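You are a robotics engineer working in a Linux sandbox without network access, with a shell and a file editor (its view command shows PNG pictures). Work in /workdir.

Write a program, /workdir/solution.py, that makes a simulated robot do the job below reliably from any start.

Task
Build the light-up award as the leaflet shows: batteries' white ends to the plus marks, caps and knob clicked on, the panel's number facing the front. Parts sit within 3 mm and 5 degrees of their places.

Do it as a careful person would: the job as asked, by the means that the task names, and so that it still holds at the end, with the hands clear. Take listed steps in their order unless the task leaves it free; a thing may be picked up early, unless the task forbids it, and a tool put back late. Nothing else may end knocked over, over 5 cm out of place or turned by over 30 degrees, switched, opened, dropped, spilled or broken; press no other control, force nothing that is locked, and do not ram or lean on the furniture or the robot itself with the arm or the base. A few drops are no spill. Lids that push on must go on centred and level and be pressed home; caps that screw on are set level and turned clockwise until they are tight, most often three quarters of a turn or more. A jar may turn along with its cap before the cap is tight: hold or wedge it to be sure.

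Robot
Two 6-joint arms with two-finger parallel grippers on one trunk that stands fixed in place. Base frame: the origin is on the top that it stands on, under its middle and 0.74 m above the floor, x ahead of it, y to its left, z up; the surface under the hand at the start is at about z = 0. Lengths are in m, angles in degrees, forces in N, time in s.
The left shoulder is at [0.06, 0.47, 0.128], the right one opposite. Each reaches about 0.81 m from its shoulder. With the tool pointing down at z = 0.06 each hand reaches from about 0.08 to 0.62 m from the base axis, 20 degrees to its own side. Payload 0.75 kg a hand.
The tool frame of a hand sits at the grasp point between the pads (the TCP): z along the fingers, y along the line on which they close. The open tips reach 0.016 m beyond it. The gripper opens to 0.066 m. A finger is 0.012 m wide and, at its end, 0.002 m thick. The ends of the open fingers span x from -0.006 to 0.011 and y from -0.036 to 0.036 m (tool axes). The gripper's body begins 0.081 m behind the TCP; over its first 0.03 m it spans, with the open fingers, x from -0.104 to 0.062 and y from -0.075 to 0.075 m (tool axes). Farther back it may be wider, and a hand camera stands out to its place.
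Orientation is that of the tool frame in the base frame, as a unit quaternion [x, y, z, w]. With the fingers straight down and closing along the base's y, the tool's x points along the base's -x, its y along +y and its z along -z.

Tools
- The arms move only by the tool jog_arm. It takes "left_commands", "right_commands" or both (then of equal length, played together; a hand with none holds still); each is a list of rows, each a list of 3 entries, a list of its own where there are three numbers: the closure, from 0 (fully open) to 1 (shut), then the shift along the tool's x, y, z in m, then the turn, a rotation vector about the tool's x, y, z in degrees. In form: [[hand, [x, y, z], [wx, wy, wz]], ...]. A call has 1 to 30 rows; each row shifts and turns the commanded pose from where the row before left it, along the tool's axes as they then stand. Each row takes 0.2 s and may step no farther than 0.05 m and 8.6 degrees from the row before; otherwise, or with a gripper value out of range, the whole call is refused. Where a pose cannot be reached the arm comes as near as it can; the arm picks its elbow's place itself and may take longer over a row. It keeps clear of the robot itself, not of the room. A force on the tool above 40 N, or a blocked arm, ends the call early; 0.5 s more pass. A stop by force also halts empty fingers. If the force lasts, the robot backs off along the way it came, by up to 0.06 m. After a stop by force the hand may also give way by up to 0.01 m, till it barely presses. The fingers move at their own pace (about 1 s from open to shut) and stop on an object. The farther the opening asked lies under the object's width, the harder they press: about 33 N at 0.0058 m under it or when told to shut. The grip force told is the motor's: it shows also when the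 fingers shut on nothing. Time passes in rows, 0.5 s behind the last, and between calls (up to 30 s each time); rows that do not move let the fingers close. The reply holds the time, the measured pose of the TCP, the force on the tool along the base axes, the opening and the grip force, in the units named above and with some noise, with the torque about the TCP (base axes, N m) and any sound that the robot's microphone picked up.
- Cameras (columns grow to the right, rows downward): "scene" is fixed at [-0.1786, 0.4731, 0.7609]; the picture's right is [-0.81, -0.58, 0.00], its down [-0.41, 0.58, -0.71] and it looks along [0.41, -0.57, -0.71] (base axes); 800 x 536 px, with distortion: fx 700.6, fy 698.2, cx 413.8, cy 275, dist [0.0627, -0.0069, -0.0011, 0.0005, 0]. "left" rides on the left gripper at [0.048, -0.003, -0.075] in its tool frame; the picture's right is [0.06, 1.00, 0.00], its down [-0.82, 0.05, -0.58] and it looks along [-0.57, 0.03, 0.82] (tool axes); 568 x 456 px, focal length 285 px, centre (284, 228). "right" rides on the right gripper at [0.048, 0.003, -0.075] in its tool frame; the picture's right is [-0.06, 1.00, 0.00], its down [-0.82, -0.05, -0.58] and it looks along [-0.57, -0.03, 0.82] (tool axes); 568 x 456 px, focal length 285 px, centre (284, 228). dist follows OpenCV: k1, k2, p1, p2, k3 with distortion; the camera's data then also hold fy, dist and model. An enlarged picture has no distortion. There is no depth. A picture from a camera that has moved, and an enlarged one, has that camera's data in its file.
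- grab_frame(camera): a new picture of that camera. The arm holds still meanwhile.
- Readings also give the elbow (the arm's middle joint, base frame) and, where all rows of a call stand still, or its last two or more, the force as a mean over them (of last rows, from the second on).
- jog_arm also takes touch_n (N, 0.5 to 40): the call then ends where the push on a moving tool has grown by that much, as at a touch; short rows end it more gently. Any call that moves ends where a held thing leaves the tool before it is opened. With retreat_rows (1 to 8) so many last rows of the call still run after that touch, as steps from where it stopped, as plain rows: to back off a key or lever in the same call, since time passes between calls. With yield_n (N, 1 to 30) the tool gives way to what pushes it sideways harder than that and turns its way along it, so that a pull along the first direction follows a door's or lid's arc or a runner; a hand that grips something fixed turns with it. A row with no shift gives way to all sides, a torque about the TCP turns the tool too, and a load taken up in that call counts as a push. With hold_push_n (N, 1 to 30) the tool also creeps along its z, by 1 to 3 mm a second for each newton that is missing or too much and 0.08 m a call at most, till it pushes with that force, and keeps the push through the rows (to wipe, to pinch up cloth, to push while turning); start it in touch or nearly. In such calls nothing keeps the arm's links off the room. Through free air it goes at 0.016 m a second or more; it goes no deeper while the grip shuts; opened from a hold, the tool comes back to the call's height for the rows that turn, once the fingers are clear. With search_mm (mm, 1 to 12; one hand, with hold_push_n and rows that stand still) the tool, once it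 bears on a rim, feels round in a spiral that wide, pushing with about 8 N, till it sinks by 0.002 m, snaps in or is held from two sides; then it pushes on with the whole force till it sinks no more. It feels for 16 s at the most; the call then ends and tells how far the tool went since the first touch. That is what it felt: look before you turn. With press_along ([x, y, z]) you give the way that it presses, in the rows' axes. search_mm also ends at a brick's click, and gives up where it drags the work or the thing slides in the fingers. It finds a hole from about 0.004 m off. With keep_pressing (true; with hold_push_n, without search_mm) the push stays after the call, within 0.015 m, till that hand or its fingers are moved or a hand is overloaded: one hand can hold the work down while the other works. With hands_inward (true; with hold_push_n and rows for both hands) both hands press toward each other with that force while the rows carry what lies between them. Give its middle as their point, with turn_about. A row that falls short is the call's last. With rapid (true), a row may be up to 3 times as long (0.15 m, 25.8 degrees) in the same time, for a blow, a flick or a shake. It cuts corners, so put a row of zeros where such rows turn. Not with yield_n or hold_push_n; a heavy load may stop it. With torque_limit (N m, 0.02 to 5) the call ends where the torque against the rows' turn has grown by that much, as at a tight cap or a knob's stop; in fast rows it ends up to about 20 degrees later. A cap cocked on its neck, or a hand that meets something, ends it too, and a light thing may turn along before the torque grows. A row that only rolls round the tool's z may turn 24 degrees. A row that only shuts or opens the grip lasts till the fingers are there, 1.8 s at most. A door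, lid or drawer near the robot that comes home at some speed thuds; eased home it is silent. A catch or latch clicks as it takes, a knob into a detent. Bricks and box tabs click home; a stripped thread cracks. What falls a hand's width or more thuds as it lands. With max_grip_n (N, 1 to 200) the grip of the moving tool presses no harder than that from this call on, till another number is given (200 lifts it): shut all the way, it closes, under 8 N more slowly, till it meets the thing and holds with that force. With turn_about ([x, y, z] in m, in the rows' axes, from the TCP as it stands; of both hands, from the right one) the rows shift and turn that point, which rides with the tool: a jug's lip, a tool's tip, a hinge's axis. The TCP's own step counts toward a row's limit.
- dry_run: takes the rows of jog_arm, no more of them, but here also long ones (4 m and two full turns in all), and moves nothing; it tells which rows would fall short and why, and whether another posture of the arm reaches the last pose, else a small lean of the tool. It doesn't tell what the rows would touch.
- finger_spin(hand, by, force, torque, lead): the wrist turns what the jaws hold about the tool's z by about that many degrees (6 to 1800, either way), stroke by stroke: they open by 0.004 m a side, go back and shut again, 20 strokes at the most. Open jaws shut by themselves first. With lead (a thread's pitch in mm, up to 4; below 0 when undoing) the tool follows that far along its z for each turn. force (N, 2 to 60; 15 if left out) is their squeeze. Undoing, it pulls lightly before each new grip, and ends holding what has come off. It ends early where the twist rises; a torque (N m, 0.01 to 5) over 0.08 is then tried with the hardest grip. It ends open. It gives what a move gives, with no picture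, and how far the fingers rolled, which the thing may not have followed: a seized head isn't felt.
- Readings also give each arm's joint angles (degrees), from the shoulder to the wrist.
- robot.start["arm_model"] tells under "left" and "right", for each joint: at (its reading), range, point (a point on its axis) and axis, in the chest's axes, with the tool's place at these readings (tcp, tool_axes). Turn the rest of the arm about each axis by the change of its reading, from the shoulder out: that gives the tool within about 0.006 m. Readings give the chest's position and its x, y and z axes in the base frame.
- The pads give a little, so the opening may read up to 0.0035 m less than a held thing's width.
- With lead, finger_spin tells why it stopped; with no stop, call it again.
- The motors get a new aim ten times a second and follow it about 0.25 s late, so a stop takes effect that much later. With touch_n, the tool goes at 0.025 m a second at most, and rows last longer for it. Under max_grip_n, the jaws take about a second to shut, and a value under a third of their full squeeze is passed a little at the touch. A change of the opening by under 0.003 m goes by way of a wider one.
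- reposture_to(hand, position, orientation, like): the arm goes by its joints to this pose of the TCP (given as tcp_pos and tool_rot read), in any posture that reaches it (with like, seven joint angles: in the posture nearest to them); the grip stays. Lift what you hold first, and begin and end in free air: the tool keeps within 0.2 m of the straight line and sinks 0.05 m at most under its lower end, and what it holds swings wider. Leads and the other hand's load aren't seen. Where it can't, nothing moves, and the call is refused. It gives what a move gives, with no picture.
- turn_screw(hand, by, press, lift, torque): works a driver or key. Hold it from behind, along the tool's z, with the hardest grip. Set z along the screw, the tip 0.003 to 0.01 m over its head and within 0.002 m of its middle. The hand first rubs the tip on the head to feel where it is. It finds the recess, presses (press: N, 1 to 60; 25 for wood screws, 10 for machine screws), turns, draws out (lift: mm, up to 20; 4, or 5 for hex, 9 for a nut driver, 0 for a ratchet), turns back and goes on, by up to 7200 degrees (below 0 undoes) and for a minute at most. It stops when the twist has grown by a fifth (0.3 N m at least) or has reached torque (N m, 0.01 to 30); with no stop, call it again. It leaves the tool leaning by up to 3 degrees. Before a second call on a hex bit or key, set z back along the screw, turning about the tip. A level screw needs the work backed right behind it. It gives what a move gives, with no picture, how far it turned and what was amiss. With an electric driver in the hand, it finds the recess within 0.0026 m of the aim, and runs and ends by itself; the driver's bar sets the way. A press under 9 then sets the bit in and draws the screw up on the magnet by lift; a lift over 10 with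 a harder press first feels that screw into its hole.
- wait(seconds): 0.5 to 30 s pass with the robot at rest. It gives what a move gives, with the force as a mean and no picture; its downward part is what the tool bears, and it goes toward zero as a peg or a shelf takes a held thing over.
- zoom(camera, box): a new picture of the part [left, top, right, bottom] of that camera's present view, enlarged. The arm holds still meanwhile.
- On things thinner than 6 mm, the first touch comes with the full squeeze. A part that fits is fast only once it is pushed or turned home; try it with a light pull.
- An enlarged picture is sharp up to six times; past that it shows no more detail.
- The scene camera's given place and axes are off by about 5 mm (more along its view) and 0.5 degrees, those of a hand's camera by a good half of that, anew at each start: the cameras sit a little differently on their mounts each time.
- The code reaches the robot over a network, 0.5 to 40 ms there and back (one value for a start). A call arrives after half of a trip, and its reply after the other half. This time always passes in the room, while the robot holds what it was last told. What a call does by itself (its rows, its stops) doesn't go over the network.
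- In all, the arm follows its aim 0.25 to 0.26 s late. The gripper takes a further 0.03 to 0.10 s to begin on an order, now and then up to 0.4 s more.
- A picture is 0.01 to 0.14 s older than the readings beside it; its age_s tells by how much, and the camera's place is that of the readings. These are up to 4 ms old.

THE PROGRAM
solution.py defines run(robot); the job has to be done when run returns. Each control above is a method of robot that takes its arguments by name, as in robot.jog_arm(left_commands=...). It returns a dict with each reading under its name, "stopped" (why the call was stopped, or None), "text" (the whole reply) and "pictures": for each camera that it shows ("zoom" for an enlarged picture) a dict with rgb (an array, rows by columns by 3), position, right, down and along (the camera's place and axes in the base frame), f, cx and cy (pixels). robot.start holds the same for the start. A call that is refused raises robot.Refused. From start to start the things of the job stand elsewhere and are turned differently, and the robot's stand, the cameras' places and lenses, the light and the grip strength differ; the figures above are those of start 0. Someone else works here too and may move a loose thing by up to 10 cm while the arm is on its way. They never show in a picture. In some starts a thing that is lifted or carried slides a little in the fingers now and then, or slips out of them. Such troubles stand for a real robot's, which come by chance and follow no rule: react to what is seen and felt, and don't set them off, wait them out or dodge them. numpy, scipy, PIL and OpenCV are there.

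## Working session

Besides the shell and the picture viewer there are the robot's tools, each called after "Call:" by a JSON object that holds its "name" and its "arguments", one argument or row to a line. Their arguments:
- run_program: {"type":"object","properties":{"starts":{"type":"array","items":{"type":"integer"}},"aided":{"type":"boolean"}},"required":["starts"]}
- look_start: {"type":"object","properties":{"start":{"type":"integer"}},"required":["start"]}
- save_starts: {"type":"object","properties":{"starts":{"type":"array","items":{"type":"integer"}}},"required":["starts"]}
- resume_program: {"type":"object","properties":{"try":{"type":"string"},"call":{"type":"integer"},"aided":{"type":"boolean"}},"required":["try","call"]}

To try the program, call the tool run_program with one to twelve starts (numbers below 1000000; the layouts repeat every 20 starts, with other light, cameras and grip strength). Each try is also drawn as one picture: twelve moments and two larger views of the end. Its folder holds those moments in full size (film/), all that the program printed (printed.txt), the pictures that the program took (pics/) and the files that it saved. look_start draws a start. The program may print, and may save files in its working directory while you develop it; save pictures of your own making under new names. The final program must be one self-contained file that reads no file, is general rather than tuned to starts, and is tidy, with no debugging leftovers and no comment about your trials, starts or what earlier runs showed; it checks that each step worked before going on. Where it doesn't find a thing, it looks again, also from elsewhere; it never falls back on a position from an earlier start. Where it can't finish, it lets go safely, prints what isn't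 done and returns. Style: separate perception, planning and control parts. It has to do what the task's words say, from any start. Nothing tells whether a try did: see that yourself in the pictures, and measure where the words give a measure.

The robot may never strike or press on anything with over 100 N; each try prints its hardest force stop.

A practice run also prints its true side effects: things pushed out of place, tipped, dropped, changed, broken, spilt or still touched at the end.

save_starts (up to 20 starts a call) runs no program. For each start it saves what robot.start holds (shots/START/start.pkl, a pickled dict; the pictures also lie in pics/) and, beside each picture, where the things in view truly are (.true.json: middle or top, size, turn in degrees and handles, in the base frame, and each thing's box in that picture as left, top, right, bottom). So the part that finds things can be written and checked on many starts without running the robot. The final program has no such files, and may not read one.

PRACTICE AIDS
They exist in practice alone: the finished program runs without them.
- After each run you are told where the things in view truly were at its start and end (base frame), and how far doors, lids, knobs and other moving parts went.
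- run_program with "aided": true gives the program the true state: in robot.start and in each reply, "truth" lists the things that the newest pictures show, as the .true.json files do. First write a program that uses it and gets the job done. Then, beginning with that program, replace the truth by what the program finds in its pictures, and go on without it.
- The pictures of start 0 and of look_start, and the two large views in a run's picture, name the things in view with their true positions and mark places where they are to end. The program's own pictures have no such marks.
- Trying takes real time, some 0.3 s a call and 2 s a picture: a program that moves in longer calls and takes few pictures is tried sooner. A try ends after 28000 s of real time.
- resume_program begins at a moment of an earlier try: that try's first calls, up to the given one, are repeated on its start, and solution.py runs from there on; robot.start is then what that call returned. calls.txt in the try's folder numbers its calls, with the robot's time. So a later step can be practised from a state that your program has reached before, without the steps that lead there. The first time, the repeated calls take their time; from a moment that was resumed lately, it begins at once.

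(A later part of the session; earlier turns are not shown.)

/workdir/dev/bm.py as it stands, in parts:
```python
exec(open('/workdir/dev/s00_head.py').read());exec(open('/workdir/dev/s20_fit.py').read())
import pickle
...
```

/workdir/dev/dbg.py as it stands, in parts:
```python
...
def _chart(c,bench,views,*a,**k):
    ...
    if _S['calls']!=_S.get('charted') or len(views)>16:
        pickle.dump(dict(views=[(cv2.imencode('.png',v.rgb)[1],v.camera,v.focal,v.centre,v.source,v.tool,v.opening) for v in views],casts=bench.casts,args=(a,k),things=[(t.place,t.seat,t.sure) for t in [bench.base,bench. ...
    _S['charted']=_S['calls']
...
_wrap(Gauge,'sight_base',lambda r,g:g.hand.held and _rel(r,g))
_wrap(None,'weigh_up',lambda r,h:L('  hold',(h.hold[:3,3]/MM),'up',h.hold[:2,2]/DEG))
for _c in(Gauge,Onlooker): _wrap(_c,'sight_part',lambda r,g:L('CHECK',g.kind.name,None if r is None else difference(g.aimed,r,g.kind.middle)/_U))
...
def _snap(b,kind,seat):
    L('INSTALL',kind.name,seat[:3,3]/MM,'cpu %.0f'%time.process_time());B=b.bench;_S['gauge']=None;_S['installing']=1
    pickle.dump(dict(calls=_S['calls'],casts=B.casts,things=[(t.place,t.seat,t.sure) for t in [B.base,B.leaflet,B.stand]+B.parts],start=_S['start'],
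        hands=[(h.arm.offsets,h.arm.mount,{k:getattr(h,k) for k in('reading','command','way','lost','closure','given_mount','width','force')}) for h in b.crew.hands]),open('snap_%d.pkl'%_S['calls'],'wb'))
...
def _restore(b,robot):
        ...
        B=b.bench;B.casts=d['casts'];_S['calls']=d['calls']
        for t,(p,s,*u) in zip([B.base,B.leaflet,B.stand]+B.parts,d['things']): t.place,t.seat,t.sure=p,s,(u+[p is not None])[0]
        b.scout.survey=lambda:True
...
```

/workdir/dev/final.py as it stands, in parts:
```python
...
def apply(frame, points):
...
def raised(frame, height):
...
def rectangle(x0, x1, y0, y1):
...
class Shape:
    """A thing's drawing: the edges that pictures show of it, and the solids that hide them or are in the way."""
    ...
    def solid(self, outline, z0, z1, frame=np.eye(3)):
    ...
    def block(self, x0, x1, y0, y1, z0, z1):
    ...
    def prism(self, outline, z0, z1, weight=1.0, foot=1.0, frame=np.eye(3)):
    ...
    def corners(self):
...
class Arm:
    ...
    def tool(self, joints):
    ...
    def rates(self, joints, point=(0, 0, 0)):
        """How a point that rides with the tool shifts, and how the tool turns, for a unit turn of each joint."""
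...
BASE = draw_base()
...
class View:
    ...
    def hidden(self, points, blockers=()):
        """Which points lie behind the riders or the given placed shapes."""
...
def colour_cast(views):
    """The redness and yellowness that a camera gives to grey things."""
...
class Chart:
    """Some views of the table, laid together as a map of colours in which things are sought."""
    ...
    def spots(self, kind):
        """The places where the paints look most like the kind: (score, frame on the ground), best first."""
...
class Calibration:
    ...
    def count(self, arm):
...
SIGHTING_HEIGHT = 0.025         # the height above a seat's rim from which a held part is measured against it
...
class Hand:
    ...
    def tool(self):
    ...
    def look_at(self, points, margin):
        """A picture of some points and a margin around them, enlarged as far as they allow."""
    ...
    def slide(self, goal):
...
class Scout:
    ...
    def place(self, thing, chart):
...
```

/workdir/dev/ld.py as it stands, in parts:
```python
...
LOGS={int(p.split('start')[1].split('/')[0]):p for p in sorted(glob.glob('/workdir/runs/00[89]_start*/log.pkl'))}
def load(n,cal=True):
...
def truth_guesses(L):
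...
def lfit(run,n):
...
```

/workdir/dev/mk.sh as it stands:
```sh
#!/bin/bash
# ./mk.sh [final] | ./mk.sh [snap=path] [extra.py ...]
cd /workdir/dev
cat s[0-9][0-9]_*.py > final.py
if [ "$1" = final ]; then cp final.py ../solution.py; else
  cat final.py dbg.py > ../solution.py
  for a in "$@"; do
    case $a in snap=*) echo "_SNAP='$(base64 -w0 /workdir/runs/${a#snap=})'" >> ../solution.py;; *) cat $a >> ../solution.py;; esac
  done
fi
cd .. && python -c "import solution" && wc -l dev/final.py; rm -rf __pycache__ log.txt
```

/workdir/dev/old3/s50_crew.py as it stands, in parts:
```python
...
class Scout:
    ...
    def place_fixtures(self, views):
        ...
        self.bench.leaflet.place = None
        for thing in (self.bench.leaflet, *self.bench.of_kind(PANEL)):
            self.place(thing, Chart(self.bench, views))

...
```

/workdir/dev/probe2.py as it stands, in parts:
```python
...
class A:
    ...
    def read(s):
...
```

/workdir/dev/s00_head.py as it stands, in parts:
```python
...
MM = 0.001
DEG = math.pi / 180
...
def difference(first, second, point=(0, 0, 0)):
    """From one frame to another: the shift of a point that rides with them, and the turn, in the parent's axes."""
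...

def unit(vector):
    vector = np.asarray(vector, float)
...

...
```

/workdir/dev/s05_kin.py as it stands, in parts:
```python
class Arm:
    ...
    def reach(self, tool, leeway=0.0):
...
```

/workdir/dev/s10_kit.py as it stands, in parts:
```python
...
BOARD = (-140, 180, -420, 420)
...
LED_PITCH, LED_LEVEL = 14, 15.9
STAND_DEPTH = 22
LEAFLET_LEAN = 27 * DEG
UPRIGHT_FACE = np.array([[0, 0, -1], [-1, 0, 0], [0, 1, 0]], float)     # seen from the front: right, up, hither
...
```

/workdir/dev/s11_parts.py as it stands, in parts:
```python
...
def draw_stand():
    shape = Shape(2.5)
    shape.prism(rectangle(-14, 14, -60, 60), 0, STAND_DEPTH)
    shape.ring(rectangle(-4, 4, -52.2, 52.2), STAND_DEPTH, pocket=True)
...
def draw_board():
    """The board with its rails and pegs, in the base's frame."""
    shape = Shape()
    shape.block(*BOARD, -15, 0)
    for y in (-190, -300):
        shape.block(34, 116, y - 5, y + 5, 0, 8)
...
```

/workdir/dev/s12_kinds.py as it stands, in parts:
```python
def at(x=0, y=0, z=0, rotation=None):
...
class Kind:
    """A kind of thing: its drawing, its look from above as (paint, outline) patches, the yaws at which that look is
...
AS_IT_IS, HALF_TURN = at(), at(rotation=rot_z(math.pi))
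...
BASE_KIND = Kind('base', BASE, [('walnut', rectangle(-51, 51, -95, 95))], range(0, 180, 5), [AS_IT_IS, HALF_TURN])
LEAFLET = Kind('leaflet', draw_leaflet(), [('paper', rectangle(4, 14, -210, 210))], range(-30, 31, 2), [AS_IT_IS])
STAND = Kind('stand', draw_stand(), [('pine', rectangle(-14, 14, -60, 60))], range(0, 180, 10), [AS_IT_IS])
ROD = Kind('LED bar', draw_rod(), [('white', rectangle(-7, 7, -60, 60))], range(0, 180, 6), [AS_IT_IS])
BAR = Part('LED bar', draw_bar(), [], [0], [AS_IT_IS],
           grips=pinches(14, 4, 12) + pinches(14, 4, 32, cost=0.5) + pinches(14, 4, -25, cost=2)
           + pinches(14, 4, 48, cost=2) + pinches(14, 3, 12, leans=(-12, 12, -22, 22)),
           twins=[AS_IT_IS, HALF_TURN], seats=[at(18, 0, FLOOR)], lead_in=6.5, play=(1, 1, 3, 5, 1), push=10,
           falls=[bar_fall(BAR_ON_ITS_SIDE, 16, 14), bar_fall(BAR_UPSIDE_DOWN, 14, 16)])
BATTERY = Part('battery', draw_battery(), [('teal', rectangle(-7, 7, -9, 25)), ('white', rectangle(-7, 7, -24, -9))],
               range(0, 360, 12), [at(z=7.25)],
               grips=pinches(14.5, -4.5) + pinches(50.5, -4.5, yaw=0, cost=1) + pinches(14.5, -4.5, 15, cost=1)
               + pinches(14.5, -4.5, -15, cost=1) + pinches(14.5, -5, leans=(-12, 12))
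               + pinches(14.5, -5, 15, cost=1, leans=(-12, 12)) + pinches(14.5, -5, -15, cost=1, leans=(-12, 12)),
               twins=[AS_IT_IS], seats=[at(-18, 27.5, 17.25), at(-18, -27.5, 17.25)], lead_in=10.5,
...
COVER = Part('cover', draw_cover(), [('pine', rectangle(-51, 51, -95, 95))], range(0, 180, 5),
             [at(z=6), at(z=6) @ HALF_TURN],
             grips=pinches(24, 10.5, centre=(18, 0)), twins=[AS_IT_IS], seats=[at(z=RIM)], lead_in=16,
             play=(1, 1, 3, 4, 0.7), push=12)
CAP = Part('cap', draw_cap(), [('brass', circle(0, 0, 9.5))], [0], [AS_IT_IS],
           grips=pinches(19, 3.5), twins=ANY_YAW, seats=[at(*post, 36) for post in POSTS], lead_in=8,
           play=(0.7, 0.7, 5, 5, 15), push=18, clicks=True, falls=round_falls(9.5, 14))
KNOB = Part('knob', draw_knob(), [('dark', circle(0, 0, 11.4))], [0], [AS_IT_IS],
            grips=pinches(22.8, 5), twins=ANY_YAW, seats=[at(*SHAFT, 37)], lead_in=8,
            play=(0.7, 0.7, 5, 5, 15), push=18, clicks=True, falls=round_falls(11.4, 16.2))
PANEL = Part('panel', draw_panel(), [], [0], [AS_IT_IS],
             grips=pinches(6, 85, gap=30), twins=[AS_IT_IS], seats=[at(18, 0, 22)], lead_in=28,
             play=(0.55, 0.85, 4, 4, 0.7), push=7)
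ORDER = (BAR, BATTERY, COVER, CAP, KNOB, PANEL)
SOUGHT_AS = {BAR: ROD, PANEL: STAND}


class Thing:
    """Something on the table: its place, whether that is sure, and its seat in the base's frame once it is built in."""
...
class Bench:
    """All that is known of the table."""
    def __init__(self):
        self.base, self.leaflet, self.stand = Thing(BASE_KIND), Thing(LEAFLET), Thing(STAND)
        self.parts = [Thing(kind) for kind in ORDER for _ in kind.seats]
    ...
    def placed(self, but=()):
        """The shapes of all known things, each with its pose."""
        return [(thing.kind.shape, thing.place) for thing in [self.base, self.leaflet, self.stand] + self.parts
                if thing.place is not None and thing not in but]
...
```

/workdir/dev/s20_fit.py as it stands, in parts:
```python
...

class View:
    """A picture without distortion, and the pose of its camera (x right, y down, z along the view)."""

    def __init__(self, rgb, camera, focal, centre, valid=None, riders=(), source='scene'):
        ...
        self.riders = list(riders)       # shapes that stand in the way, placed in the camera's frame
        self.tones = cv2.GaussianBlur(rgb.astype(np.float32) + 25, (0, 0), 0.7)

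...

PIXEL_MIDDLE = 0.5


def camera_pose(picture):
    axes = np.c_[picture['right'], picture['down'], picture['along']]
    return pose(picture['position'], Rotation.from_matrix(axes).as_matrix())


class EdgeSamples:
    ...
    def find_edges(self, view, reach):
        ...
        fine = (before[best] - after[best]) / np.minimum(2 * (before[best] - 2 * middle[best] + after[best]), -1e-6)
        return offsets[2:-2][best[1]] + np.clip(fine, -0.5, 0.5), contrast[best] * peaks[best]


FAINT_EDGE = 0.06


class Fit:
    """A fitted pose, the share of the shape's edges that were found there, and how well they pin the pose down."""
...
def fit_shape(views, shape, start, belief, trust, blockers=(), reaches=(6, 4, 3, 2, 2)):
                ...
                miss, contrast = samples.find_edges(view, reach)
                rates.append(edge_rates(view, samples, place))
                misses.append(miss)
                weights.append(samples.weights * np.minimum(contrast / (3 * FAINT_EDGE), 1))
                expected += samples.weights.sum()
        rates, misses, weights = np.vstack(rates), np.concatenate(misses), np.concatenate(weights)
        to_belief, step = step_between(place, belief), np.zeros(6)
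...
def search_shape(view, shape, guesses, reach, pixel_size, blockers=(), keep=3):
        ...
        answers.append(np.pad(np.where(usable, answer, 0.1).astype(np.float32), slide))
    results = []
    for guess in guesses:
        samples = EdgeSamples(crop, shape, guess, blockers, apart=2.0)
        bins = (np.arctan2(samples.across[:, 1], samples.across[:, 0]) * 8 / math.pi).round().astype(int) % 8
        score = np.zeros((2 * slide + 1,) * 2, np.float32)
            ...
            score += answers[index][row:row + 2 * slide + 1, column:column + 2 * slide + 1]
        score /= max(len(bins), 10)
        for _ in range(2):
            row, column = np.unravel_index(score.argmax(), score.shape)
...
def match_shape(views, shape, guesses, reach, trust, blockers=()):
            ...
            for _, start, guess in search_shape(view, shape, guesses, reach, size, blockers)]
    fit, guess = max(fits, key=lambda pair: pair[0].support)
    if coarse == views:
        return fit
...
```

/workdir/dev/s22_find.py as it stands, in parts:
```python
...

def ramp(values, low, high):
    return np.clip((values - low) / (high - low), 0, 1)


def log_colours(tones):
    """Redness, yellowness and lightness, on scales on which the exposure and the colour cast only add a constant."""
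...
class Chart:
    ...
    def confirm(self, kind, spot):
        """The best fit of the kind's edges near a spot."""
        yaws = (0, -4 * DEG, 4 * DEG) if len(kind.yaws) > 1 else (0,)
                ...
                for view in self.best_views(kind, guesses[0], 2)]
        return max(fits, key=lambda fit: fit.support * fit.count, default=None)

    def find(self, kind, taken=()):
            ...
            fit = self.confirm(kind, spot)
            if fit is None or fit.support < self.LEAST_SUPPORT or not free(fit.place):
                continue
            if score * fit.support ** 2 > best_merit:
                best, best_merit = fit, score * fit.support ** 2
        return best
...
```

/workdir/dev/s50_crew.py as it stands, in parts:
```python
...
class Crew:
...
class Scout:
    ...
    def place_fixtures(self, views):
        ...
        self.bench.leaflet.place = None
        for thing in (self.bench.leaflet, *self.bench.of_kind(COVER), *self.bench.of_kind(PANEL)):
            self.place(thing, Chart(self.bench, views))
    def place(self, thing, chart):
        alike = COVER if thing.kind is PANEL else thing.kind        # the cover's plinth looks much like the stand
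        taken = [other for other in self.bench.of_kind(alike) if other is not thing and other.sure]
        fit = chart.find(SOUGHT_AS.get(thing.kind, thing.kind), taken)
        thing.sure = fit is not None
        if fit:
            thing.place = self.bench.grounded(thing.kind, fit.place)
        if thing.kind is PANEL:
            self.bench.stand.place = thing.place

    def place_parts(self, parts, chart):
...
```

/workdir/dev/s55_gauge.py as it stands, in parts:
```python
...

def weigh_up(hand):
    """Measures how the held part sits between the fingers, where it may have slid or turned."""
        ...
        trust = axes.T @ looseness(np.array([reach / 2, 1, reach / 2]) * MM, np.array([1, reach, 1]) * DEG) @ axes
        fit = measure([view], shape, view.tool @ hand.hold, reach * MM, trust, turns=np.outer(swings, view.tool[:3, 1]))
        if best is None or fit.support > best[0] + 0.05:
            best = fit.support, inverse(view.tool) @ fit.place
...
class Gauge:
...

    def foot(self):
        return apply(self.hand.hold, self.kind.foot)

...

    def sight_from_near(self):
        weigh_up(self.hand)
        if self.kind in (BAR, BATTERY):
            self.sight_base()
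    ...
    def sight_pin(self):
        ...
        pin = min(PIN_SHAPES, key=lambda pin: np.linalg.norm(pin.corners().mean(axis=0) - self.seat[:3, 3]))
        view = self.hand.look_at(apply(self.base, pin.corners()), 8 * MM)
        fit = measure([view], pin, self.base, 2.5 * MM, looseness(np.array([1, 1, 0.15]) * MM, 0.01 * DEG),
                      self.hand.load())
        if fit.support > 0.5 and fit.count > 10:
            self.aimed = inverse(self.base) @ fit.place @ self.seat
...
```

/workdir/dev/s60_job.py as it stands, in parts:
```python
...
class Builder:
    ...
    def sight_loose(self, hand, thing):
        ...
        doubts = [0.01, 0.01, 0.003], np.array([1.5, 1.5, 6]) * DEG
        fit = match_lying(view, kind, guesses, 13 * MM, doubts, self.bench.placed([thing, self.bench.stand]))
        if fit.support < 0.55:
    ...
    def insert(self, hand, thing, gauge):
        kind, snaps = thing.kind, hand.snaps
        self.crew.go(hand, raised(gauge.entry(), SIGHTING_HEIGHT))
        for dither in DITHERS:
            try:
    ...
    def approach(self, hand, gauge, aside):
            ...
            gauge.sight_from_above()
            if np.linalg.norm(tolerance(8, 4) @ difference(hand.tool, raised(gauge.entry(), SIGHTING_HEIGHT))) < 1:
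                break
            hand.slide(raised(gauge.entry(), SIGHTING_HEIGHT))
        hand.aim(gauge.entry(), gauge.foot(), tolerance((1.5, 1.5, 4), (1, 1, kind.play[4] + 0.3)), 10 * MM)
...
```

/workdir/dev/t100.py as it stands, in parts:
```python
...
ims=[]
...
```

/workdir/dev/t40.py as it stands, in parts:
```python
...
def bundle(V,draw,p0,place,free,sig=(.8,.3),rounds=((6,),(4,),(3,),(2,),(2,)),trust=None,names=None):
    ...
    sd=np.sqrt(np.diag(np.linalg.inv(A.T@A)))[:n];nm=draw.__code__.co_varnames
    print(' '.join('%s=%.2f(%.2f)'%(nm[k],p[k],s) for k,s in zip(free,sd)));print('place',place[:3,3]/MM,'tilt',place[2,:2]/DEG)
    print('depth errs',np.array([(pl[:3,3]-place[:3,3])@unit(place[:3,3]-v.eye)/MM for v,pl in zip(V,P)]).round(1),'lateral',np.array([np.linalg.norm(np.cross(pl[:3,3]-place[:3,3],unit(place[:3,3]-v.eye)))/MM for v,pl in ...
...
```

View /tmp/m.png

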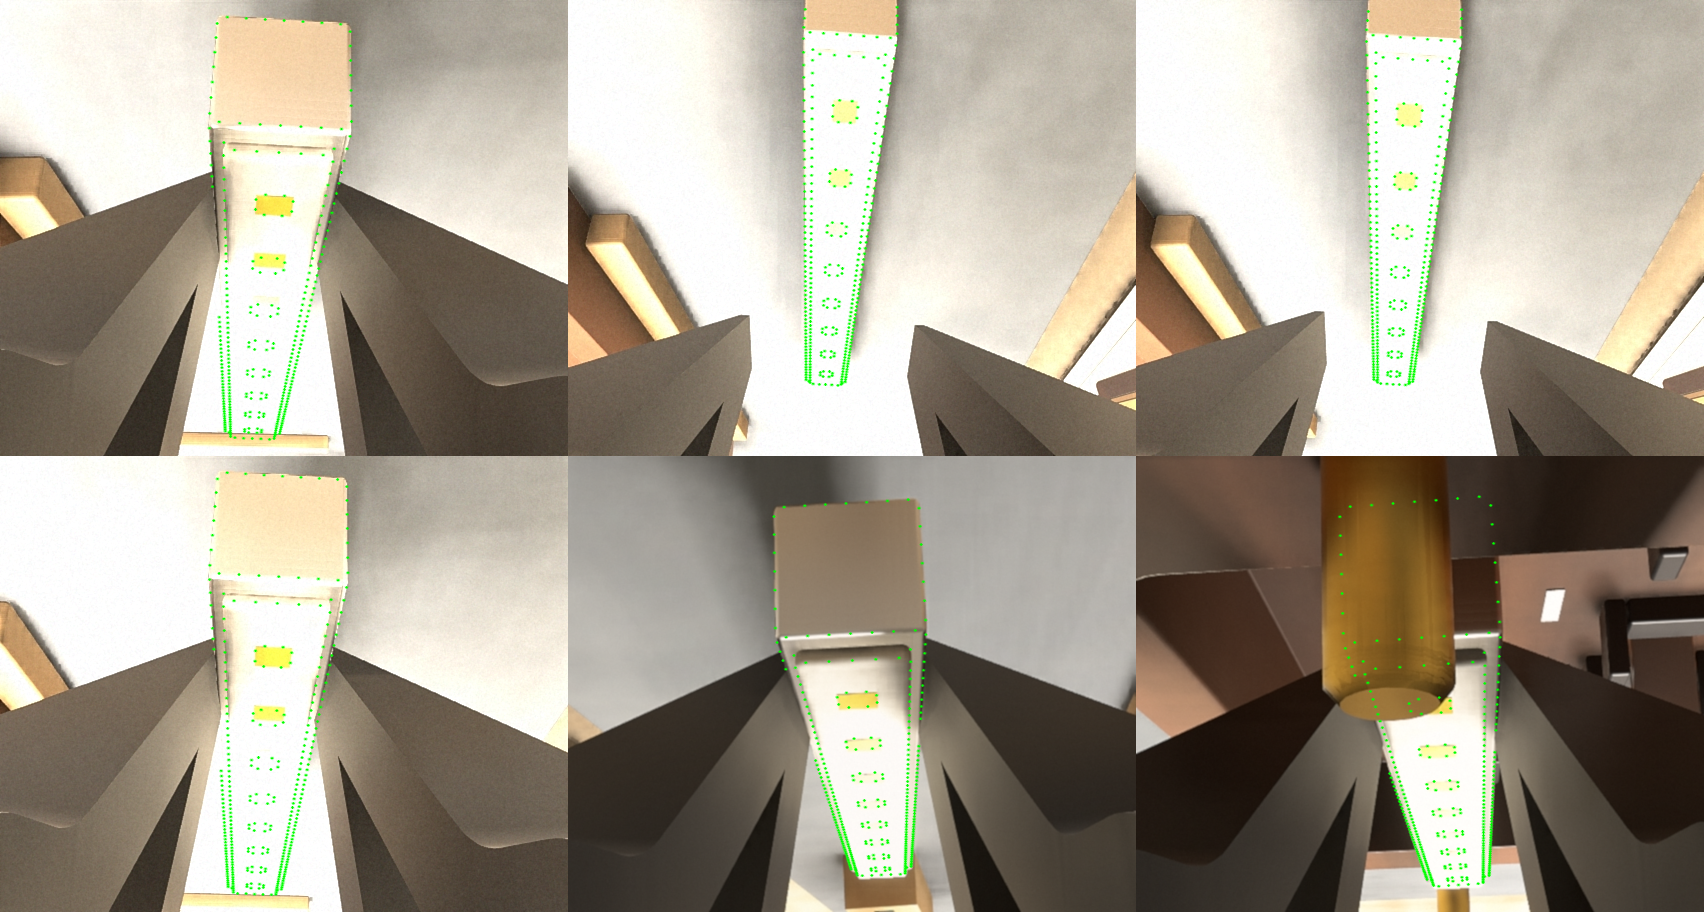

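```bash
cd /workdir/dev && python - <<'E'
def sub(f,a,b,n=1):
    s=open(f).read(); assert s.count(a)>=1,(f,a); open(f,'w').write(s.replace(a,b) if n==0 else s.replace(a,b,n))
sub('s20_fit.py','''        return offsets[2:-2][best[1]] + np.clip(fine, -0.5, 0.5), contrast[best] * peaks[best]
''','''        return offsets[2:-2][best[1]] + np.clip(fine, -0.5, 0.5), contrast[best] * peaks[best]

    def glare(self, view):
        """For each point: how far the picture is washed out on both sides of the edge, from 0 to 1."""
        sides = view.sample(self.pixels[:, None] + np.array([-2.5, 0, 2.5])[:, None] * self.across[:, None])
        return ramp(sides.min(axis=(1, 2)) - TONE_FLOOR, 215, 240)
''')
sub('s20_fit.py','''                rates.append(edge_rates(view, samples, place))
                misses.append(miss)
                weights.append(samples.weights * np.minimum(contrast / (3 * FAINT_EDGE), 1))
                expected += samples.weights.sum()
''','''                strength = np.minimum(contrast / (3 * FAINT_EDGE), 1)
                rates.append(edge_rates(view, samples, place))
                misses.append(miss)
                weights.append(samples.weights * strength)
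                expected += samples.weights @ np.maximum(strength, 1 - 0.85 * samples.glare(view))
''')
sub('s20_fit.py','rgb.astype(np.float32) + 25','rgb.astype(np.float32) + TONE_FLOOR')
sub('s20_fit.py','''PIXEL_MIDDLE = 0.5


def camera_pose''','''def camera_pose''')
sub('s20_fit.py','''FAINT_EDGE = 0.06


class Fit''','''class Fit''')
sub('s20_fit.py','''class View:
''','''PIXEL_MIDDLE = 0.5
TONE_FLOOR = 25         # added to all tones, so that the grain of dark parts makes no contrast
FAINT_EDGE = 0.06


class View:
''')
sub('s22_find.py','''def ramp(values, low, high):
    return np.clip((values - low) / (high - low), 0, 1)


''','')
sub('s00_head.py','''def unit(vector):''','''def ramp(values, low, high):
    return np.clip((values - low) / (high - low), 0, 1)


def unit(vector):''')
# hidden-pose bias
sub('s20_fit.py','''    results = []
    for guess in guesses:
        samples = EdgeSamples(crop, shape, guess, blockers, apart=2.0)
''','''    results = []
    sampled = [EdgeSamples(crop, shape, guess, blockers, apart=2.0) for guess in guesses]
    for guess, samples in zip(guesses, sampled):
''')
sub('s20_fit.py','''        score /= max(len(bins), 10)
''','''        score /= max(len(bins), 0.6 * len(sampled[0].points), 10)       # a pose that hides its edges gains nothing
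''')
sub('s20_fit.py','''    fit, guess = max(fits, key=lambda pair: pair[0].support)
''','''    most = max(fit.count for fit, _ in fits)
    fit, guess = max(fits, key=lambda pair: pair[0].support * min(pair[0].count, 0.6 * most))
''')
E
python t100.py; cat > t101.py <<'E'
exec(open('ld.py').read())
ims=[]
for n in (6,18,25,30):
    d=lfit('036_start183',n);v=d['view']
    fit=measure([v],BAR.shape,d['guess'],d['reach'],d['trust'],d['blockers'],turns=np.outer((0, -6, 6, -14, 14, -24, 24), v.tool[:3, 1]))
    print(n,'%.2f'%fit.support,int(fit.count),difference(d['guess'],fit.place)/np.r_[[MM]*3,[DEG]*3], 'sat %.2f'%(v.rgb.min(axis=2)>=250).mean())
E
python t101.py
```

```text
5 0.61 110 [-0.65  0.82  1.38 -3.07  0.55  0.02] sat 0.12
8 0.71 142 [ 0.07  0.88 -0.61  0.58 -0.01  0.29] sat 0.26
10 0.73 144 [-0.69  0.68 -0.34  0.45 -0.15 -0.04] sat 0.25
17 0.57 107 [-0.44  0.3   1.15 -3.14  0.4   0.4 ] sat 0.25
24 0.76 185 [ 0.46  1.93 -0.42  0.45  0.23  0.17] sat 0.00
29 0.69 184 [ 0.1   1.08  1.18  1.63 -0.46  0.3 ] sat 0.03
6 0.60 112 [-0.65  0.93  1.39 -3.03  0.59  0.04] sat 0.21
18 0.62 114 [-0.6  -0.07  1.77 -3.96  0.28  0.21] sat 0.17
25 0.77 176 [ 0.43  1.78 -0.22  0.55  0.24  0.17] sat 0.02
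30 0.57 203 [-0.02  5.59  1.61  2.55 -0.16  0.32] sat 0.00
```

```bash
cd /workdir/dev && cat > sub.py <<'E'
def sub(f,a,b,n=1):
    s=open(f).read(); assert s.count(a)>=1,(f,a); open(f,'w').write(s.replace(a,b) if n==0 else s.replace(a,b,n))
E
python - <<'E'
from sub import sub
sub('s10_kit.py','STAND_DEPTH = 22\n','STAND_SPOT, STAND_DEPTH = (135, 250), 22        # the panel\'s stand is part of the board\n')
sub('s11_parts.py','''    """The board with its rails and pegs, in the base's frame."""
    shape = Shape()
    shape.block(*BOARD, -15, 0)
''','''    """The board with its stand, rails and pegs, in the base's frame."""
    shape = Shape()
    shape.block(*BOARD, -15, 0)
    shape.solid(STAND_OUTLINE + STAND_SPOT, 0, STAND_DEPTH)
''')
sub('s11_parts.py','shape.prism(rectangle(-14, 14, -60, 60), 0, STAND_DEPTH)','shape.prism(STAND_OUTLINE, 0, STAND_DEPTH)')
sub('s10_kit.py',"STAND_SPOT, STAND_DEPTH = (135, 250), 22        # the panel's stand is part of the board\n","STAND_SPOT, STAND_OUTLINE, STAND_DEPTH = (135, 250), rectangle(-14, 14, -60, 60), 22        # it is part of the board\n")
sub('s12_kinds.py',"STAND = Kind('stand', draw_stand(), [('pine', rectangle(-14, 14, -60, 60))], range(0, 180, 10), [AS_IT_IS])","STAND = Kind('stand', draw_stand(), [], [0], [AS_IT_IS])")
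sub('s12_kinds.py',"SOUGHT_AS = {BAR: ROD, PANEL: STAND}\n","")
sub('s12_kinds.py',"self.base, self.leaflet, self.stand = Thing(BASE_KIND), Thing(LEAFLET), Thing(STAND)","self.base, self.leaflet = Thing(BASE_KIND), Thing(LEAFLET)")
sub('s12_kinds.py',"[self.base, self.leaflet, self.stand] + self.parts","[self.base, self.leaflet] + self.parts")
sub('s50_crew.py',"(self.bench.leaflet, *self.bench.of_kind(COVER), *self.bench.of_kind(PANEL))","(self.bench.leaflet, *self.bench.of_kind(PANEL))")
sub('s50_crew.py','''        alike = COVER if thing.kind is PANEL else thing.kind        # the cover's plinth looks much like the stand
        taken = [other for other in self.bench.of_kind(alike) if other is not thing and other.sure]
        fit = chart.find(SOUGHT_AS.get(thing.kind, thing.kind), taken)
        thing.sure = fit is not None
        if fit:
            thing.place = self.bench.grounded(thing.kind, fit.place)
        if thing.kind is PANEL:
            self.bench.stand.place = thing.place
''','''        if thing.kind is PANEL:         # it is clear, and is found by its stand
            thing.place = self.bench.base.place @ at(*STAND_SPOT)
            fit = chart.confirm(STAND, thing.place)
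        else:
            taken = [other for other in self.bench.of_kind(thing.kind) if other is not thing and other.sure]
            fit = chart.find(ROD if thing.kind is BAR else thing.kind, taken)
            if fit:
                thing.place = self.bench.grounded(thing.kind, fit.place)
        thing.sure = fit is not None
''')
sub('s22_find.py','''        """The best fit of the kind's edges near a spot."""''','''        """The best fit of the kind's edges near a spot, or None if they are not there."""''')
sub('s22_find.py','''        return max(fits, key=lambda fit: fit.support * fit.count, default=None)
''','''        best = max(fits, key=lambda fit: fit.support * fit.count, default=None)
        return best if best and best.support >= self.LEAST_SUPPORT else None
''')
sub('s22_find.py','''            if fit is None or fit.support < self.LEAST_SUPPORT or not free(fit.place):
                continue
            if score * fit.support ** 2 > best_merit:
''','''            if fit and free(fit.place) and score * fit.support ** 2 > best_merit:
''')
sub('s60_job.py',"self.bench.placed([thing, self.bench.stand])","self.bench.placed(but=[thing])")
sub('dbg.py',"[bench.base,bench.leaflet,bench.stand]","[bench.base,bench.leaflet]",0)
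sub('dbg.py',"[B.base,B.leaflet,B.stand]+B.parts],start","[B.base,B.leaflet]+B.parts],start",0)
sub('dbg.py',"zip([B.base,B.leaflet,B.stand]+B.parts,d['things'])","zip([B.base,B.leaflet]+B.parts,d['things'][:2]+d['things'][-8:])",0)
sub('ld.py',"zip([B.base,B.leaflet,B.stand]+B.parts,d['things'])","zip([B.base,B.leaflet]+B.parts,d['things'][:2]+d['things'][-8:])",0)
# pin lookout
sub('s55_gauge.py','''    def foot(self):
''','''    def lookout(self):
        """The tool's pose from which part and seat are measured; a cap or knob stands back so as not to hide its pin."""
        if self.kind in (CAP, KNOB):
            drawn_back = raised(self.entry() @ at(-12, 0, -20), 8 * MM)
            if self.hand.arm.reach(drawn_back) is not None:
                return drawn_back
        return raised(self.entry(), SIGHTING_HEIGHT)

    def foot(self):
''')
sub('s55_gauge.py','''        view = self.hand.look_at(apply(self.base, pin.corners()), 8 * MM)
''','''        corners = apply(self.base, pin.corners())
        view = self.hand.look_at(corners, 8 * MM)
''')
sub('s55_gauge.py',"if fit.support > 0.5 and fit.count > 10:","if fit.support > 0.6 and view.hidden(corners, self.hand.load()).mean() < 0.3:")
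sub('s60_job.py',"self.crew.go(hand, raised(gauge.entry(), SIGHTING_HEIGHT))\n        for dither","self.crew.go(hand, gauge.lookout())\n        for dither")
sub('s60_job.py','''difference(hand.tool, raised(gauge.entry(), SIGHTING_HEIGHT))) < 1:
                break
            hand.slide(raised(gauge.entry(), SIGHTING_HEIGHT))''','''difference(hand.tool, gauge.lookout())) < 1:
                break
            hand.slide(gauge.lookout())''')
E
cat s05_kin.py; grep -n "stand" t32.py t91.py; cat t91.py
```

```text
class Arm:
    """One arm's joints (waist, shoulder, elbow, forearm roll, wrist pitch, wrist roll; signed as the right arm's),
    and its calibration: what to add to the joints' readings, and where the camera sits on the tool."""

    UPPER_ARM = np.array([0.0595, 0.0, 0.3])
    FOREARM = 0.3
    WRIST = 0.1997
    LOWEST = np.array([-170, -100, 14, -170, -100, -170]) * DEG
    HIGHEST = np.array([170, 66, 170, 170, 122, 170]) * DEG

    def __init__(self, side, start):
        self.side = side
        self.signs = np.array([-1, 1, 1, -1, 1, -1]) if side == 'left' else np.ones(6)
        self.shoulder = np.array(start['arm_model'][side]['point'][1]) + np.round(start['chest position'], 3)
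        self.offsets = np.zeros(6)
        self.mount = np.eye(4)

    def from_reading(self, angles):
        return np.delete(angles, 2) * DEG * self.signs

    def chain(self, joints):
        """Where each joint is, where its axis points, and the tool's pose."""
        waist = rot_z(joints[0])
        upper = waist @ rot_y(joints[1])
        fore = upper @ rot_y(joints[2])
        rolled = fore @ rot_z(joints[3])
        tool = rolled @ rot_y(joints[4]) @ rot_z(joints[5])
        elbow = self.shoulder + upper @ self.UPPER_ARM
        wrist = elbow + fore[:, 2] * self.FOREARM
        points = np.array([self.shoulder, self.shoulder, elbow, wrist, wrist, wrist])
        axes = np.array([Z_AXIS, waist[:, 1], waist[:, 1], fore[:, 2], rolled[:, 1], tool[:, 2]])
        return points, axes, pose(wrist + tool[:, 2] * self.WRIST, tool)

    def tool(self, joints):
        return self.chain(joints)[2]

    def rates(self, joints, point=(0, 0, 0)):
        """How a point that rides with the tool shifts, and how the tool turns, for a unit turn of each joint."""
        points, axes, tool = self.chain(joints)
        return np.vstack([np.cross(axes, apply(tool, point) - points).T, axes.T])

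    def refined(self, joints, tool, trust):
        """Joint angles corrected to agree with a reading of the tool's pose."""
        rates = self.rates(joints)
        weighted = rates.T @ trust
        return joints + np.linalg.solve(weighted @ rates + np.eye(6) / (0.04 * DEG) ** 2,
                                        weighted @ difference(self.tool(joints), tool))

    def solve(self, tool):
        """The elbow-up joints for a tool pose, or None where the arm is too short; limits are not looked at."""
        wrist = tool[:3, 3] - tool[:3, 2] * self.WRIST - self.shoulder
        upper, crank = np.linalg.norm(self.UPPER_ARM), math.atan2(self.UPPER_ARM[0], self.UPPER_ARM[2])
        cosine = (wrist @ wrist - upper ** 2 - self.FOREARM ** 2) / (2 * upper * self.FOREARM)
        if abs(cosine) > 1:
            return None
        bend = math.acos(cosine)
        lean = (math.atan2(math.hypot(*wrist[:2]), wrist[2])
                - math.atan2(self.FOREARM * math.sin(bend), upper + self.FOREARM * cosine))
        hand = (rot_z(heading(wrist)) @ rot_y(lean + bend)).T @ tool[:3, :3]
        return np.array([heading(wrist), lean - crank, bend + crank, heading(hand[:, 2]),
                         math.acos(np.clip(hand[2, 2], -1, 1)), math.atan2(hand[2, 1], -hand[2, 0])])

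    def leeway(self, joints):
        """How far the joint nearest to a limit is from it; below zero where the pose is out of reach."""
        if joints is None:
            return -1.0
        read = joints - self.offsets
        straight_wrist, straight_elbow = read[4] - 20 * DEG, read[2] - 26 * DEG
        return min((read - self.LOWEST).min(), (self.HIGHEST - read).min(), straight_wrist, straight_elbow)

    def reach(self, tool, leeway=0.0):
        joints = self.solve(tool)
        return joints if self.leeway(joints) >= leeway else None
t32.py:14:    b.leaflet.place=pose([bd[0]+.195,bd[1],0]);b.stand.place=shifted(b.base.place,[.135,.25,0]);b.parts[-1].place=b.stand.place
exec(open('/workdir/dev/ld.py').read())
import sys
for n in list(LOGS)[int(sys.argv[1])::2]:
    L,arms,V=load(n);b=Bench();b.base.place=L['base'];G=truth_guesses(L)
    for a in arms: b.casts[a.side]=colour_cast([v for v in V if v.arm is a][:8])
    f=Chart(b,V).find(LEAFLET);b.leaflet.place=b.grounded(LEAFLET,f.place);C=Chart(b,V)
    print(n,end=' ')
    for kind in(STAND,CAP,KNOB):
        tr=[apply(g[0],k.middle) for _,k,g in G if k is (BAR if kind is ROD else kind)];good=[];bad=[0];t0=time.time()
        if not tr: continue
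        for s,p in itertools.islice(C.spots(kind),5):
            f=C.confirm(kind,p)
            if f:
                d=min(np.linalg.norm(apply(f.place,kind.middle)[:2]-t[:2]) for t in tr)
                if d<.015: good.append((s*f.support**2,s,f.support,f.place[2,2]))
                elif d>kind.radius*1.5 and f.support>.55: bad.append(s*f.support**2)
        good=sorted(good)[::-1][:len(tr)]
        print(kind.name[-4:],*['%.2f(%.2f,%.2f,up %.0f)'%g for g in good],'' if len(good)==len(tr) else 'MISS','>%.2f %.0fs|'%(max(bad),time.time()-t0),end=' ')
    print(flush=True)
```

```bash
cd /workdir/dev && sed -i 's/b.stand.place=shifted(b.base.place,\[.135,.25,0\]);b.parts\[-1\].place=b.stand.place/b.parts[-1].place=shifted(b.base.place,[.135,.25,0])/' t32.py && cat > t91.py <<'E'
exec(open('/workdir/dev/ld.py').read())
import sys
for n in list(LOGS)[int(sys.argv[1])::2]:
    L,arms,V=load(n);b=Bench();b.base.place=L['base'];G=truth_guesses(L)
    for a in arms: b.casts[a.side]=colour_cast([v for v in V if v.arm is a][:8])
    f=Chart(b,V).find(LEAFLET);b.leaflet.place=b.grounded(LEAFLET,f.place);C=Chart(b,V)
    print(n,end=' ')
    f=C.confirm(STAND,b.base.place@at(*STAND_SPOT));print('stand',f and '%.2f'%f.support,end=' | ')
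    for kind in(ROD,BATTERY,COVER,CAP,KNOB):
        tr=[apply(g[0],k.middle) for _,k,g in G if k is (BAR if kind is ROD else kind)];good=[];bad=[0];t0=time.time()
        if not tr: continue
        for s,p in itertools.islice(C.spots(kind),5):
            f=C.confirm(kind,p)
            if f:
                d=min(np.linalg.norm(apply(f.place,kind.middle)[:2]-t[:2]) for t in tr)
                if d<.015: good.append((s*f.support**2,f.support))
                elif d>kind.radius*1.5 and f.support>.55: bad.append(s*f.support**2)
        good=sorted(good)[::-1][:len(tr)]
        print(kind.name[-4:],*['%.2f(%.2f)'%g for g in good],'' if len(good)==len(tr) else 'MISS','>%.2f|'%(max(bad)),end=' ')
    print(flush=True)
E
(OMP_NUM_THREADS=1 python t91.py 0 > /tmp/a0 2>&1 & OMP_NUM_THREADS=1 python t91.py 1 > /tmp/a1 2>&1; wait); cat /tmp/a0 /tmp/a1; ls ../runs/036_start183/chart*
```

```text
106 stand 0.89 |  bar 0.17(0.75)  >0.00| tery 0.55(0.91) 0.29(0.86)  >0.00| over 0.86(0.98)  >0.05| cap 0.50(0.94) 0.46(0.89)  >0.10| knob 0.69(0.97)  >0.39| 
101 stand 0.87 |  bar 0.67(1.00)  >0.00| tery 0.57(0.96) 0.48(0.93)  >0.00| over 0.55(0.78)  >0.00| cap 0.40(0.99) 0.27(0.77)  >0.08| knob 0.55(0.93)  >0.39| 
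104 stand 0.92 |  bar 0.67(1.00)  >0.00| tery 0.51(0.89) 0.38(0.97)  >0.00| over 0.79(0.94)  >0.00| cap 0.35(0.86) 0.29(0.78)  >0.10| knob 0.47(0.96)  >0.12| 
109 stand 0.94 |  bar 0.57(0.86)  >0.00| tery 0.54(0.91) 0.50(0.91)  >0.00| over 0.53(0.79)  >0.00| cap 0.56(0.99) 0.45(0.98)  >0.09| knob 0.60(0.96)  >0.17| 
115 stand 0.88 |  bar 0.47(0.85)  >0.00| tery 0.48(0.95) 0.30(0.68)  >0.00| over 0.77(0.99)  >0.00| cap 0.41(0.96) 0.39(0.89)  >0.11| knob 0.41(0.99)  >0.19| 
118 stand 0.91 |  bar 0.48(0.85)  >0.00| tery 0.63(0.98) 0.47(0.90)  >0.00| over 0.71(0.86)  >0.00| cap 0.52(0.97) 0.37(0.83)  >0.09| knob 0.60(0.96)  >0.37| 
100 stand 0.90 |  bar 0.58(0.94)  >0.00| tery 0.59(0.94) 0.43(0.81)  >0.00| over 0.83(0.97)  >0.00| cap 0.21(0.76) 0.16(0.64)  >0.09| knob 0.34(0.93)  >0.13| 
103 stand 0.87 |  bar 0.40(0.81)  >0.23| tery 0.43(0.88) 0.39(0.83)  >0.00| over 0.70(0.89)  >0.00| cap 0.48(0.99) 0.43(0.99)  >0.10| knob 0.40(0.95)  >0.16| 
108 stand 0.93 |  bar 0.58(0.82)  >0.00| tery 0.48(0.82) 0.27(0.86)  >0.00| over 0.87(0.97)  >0.00| cap 0.57(0.97) 0.48(0.95)  >0.11| knob 0.57(0.95)  >0.27| 
112 stand 0.89 |  bar 0.51(0.75)  >0.00| tery 0.54(0.92) 0.45(0.83)  >0.00| over 0.64(0.86)  >0.00| cap 0.41(0.93) 0.38(1.00)  >0.12| knob 0.46(0.90)  >0.18| 
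117 stand 0.87 |  bar 0.31(0.86)  >0.00| tery 0.62(0.96) 0.30(0.86)  >0.00| over 0.70(0.93)  >0.00| cap 0.49(0.98) 0.36(0.91)  >0.10| knob 0.45(1.00)  >0.16| 
../runs/036_start183/chart_119.pkl
../runs/036_start183/chart_134.pkl
../runs/036_start183/chart_149.pkl
../runs/036_start183/chart_162.pkl
../runs/036_start183/chart_175.pkl
../runs/036_start183/chart_206.pkl
../runs/036_start183/chart_245.pkl
../runs/036_start183/chart_261.pkl
../runs/036_start183/chart_337.pkl
../runs/036_start183/chart_350.pkl
```

```bash
cd /workdir/dev && python - <<'E'
from sub import sub
sub('s55_gauge.py','def weigh_up(hand):','def weigh_up(hand, screens=()):')
sub('s55_gauge.py','''        fit = measure([view], shape, view.tool @ hand.hold, reach * MM, trust, turns=np.outer(swings, view.tool[:3, 1]))
''','''        fit = measure([view], shape, view.tool @ hand.hold, reach * MM, trust, screens,
                      turns=np.outer(swings, view.tool[:3, 1]))
''')
sub('s55_gauge.py','''    def sight_from_near(self):
        weigh_up(self.hand)
''','''    def sight_from_near(self):
        weigh_up(self.hand, [(BASE, self.base)])
''')
sub('dbg.py',"lambda r,h:L('  hold'","lambda r,h,*a:L('  hold'")
E
./mk.sh; grep -n "SETBACK\|PICK\|APPROACH\|FEEL" ../runs/036_start186/log.txt | cut -c1-150 | head -50
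```

```text
2392 dev/final.py
86:[87] PICK LED bar left STOP tilt 10 cost 4.7 [572.57 211.45   7.  ]
123:[121] PICK LED bar left final tilt 20 cost 2.5 [308.99 191.95  15.  ]
182:[168] FEEL True 14 [-0.55  0.22  2.93 -0.1   0.04 -0.24]
185:[170] APPROACH False left 3.4
211:[190] FEEL True 6 [-0.57 -0.09  3.6   0.29  0.54 -0.04]
215:[193] APPROACH False left 4.9
221:[196] SETBACK the left arm cannot reach its goal
246:[215] FEEL True 4 [-0.72  1.1   3.79  0.07  0.2   0.11]
250:[218] APPROACH False left 3.0
251:[218] SETBACK the left arm cannot reach its goal
275:[241] PICK LED bar left final tilt 20 cost 3.9 [313.6  185.82  15.  ]
327:[283] FEEL True 10 [ 0.17  0.    2.63  0.05 -0.43 -0.18]
332:[287] APPROACH False left 3.2
364:[311] FEEL True 6 [ 0.56 -0.74  3.97 -0.47 -0.07  0.12]
369:[315] APPROACH False left 2.6
375:[318] SETBACK the left arm cannot reach its goal
407:[344] FEEL True 13 [ 0.62 -0.97  3.52  0.07 -0.38  0.24]
410:[346] APPROACH False left 3.0
411:[346] SETBACK the left arm cannot reach its goal
435:[368] PICK LED bar left final tilt 20 cost 5.4 [312.84 180.6   15.  ]
479:[405] FEEL True 13 [-0.26  0.09  3.32 -0.51  0.1   0.13]
484:[409] APPROACH False left 2.7
514:[433] FEEL True 8 [-0.52 -0.84  2.8   0.79  0.35  0.06]
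518:[436] APPROACH False left 3.8
547:[459] FEEL True 8 [-0.36  0.53  3.01 -0.23  0.05 -0.16]
551:[462] APPROACH False left 6.5
552:[462] SETBACK the left arm cannot reach its goal
576:[483] PICK LED bar left final tilt 20 cost 6.9 [319.89 179.7   15.  ]
623:[522] FEEL True 9 [ 0.51 -2.43  4.93 -0.62  0.39  0.12]
629:[527] APPROACH True left 1.2
637:[530] PICK battery right final tilt 0 cost 0.3 [272.21 -87.    22.25]
673:[559] FEEL True 3 [ 0.53 -0.16  3.75 -0.38 -0.09 -0.22]
683:[566] APPROACH True left -0.3
691:[569] PICK battery left STOP tilt 10 cost 2.9 [406.08 174.37  22.25]
717:[591] PICK battery right final tilt 1 cost 0.2 [ 261.47 -103.36   23.8 ]
756:[624] FEEL True 5 [ 0.98  0.63  3.49  0.15 -0.07 -0.16]
764:[630] APPROACH True left -0.2
772:[633] PICK cover right final tilt 0 cost 0.1 [ 440.9  -385.99   21.34]
820:[667] FEEL True 7 [ 0.6  -0.48  3.82 -0.36  0.82  0.07]
829:[675] APPROACH True left -1.7
836:[678] PICK cap right final tilt 0 cost 0.3 [ 285.42 -164.9    15.  ]
873:[708] FEEL True 5 [-0.67 -0.05  2.63 -0.11  0.16  0.27]
879:[712] APPROACH True left 0.7
887:[715] PICK cap right final tilt 0 cost 0.1 [ 301.24 -340.36   15.  ]
926:[747] FEEL True 8 [-0.29  0.01  3.45  0.09  0.09  0.62]
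933:[752] APPROACH True left -0.1
941:[755] PICK knob right final tilt 0 cost 0.1 [ 300.39 -410.75   15.  ]
981:[787] FEEL True 12 [-0.73 -1.01  2.59 -0.56  0.67  2.04]
987:[791] APPROACH True left 0.0
995:[794] PICK panel left final tilt 35 cost 3.4 [500.87 150.34  15.  ]
```

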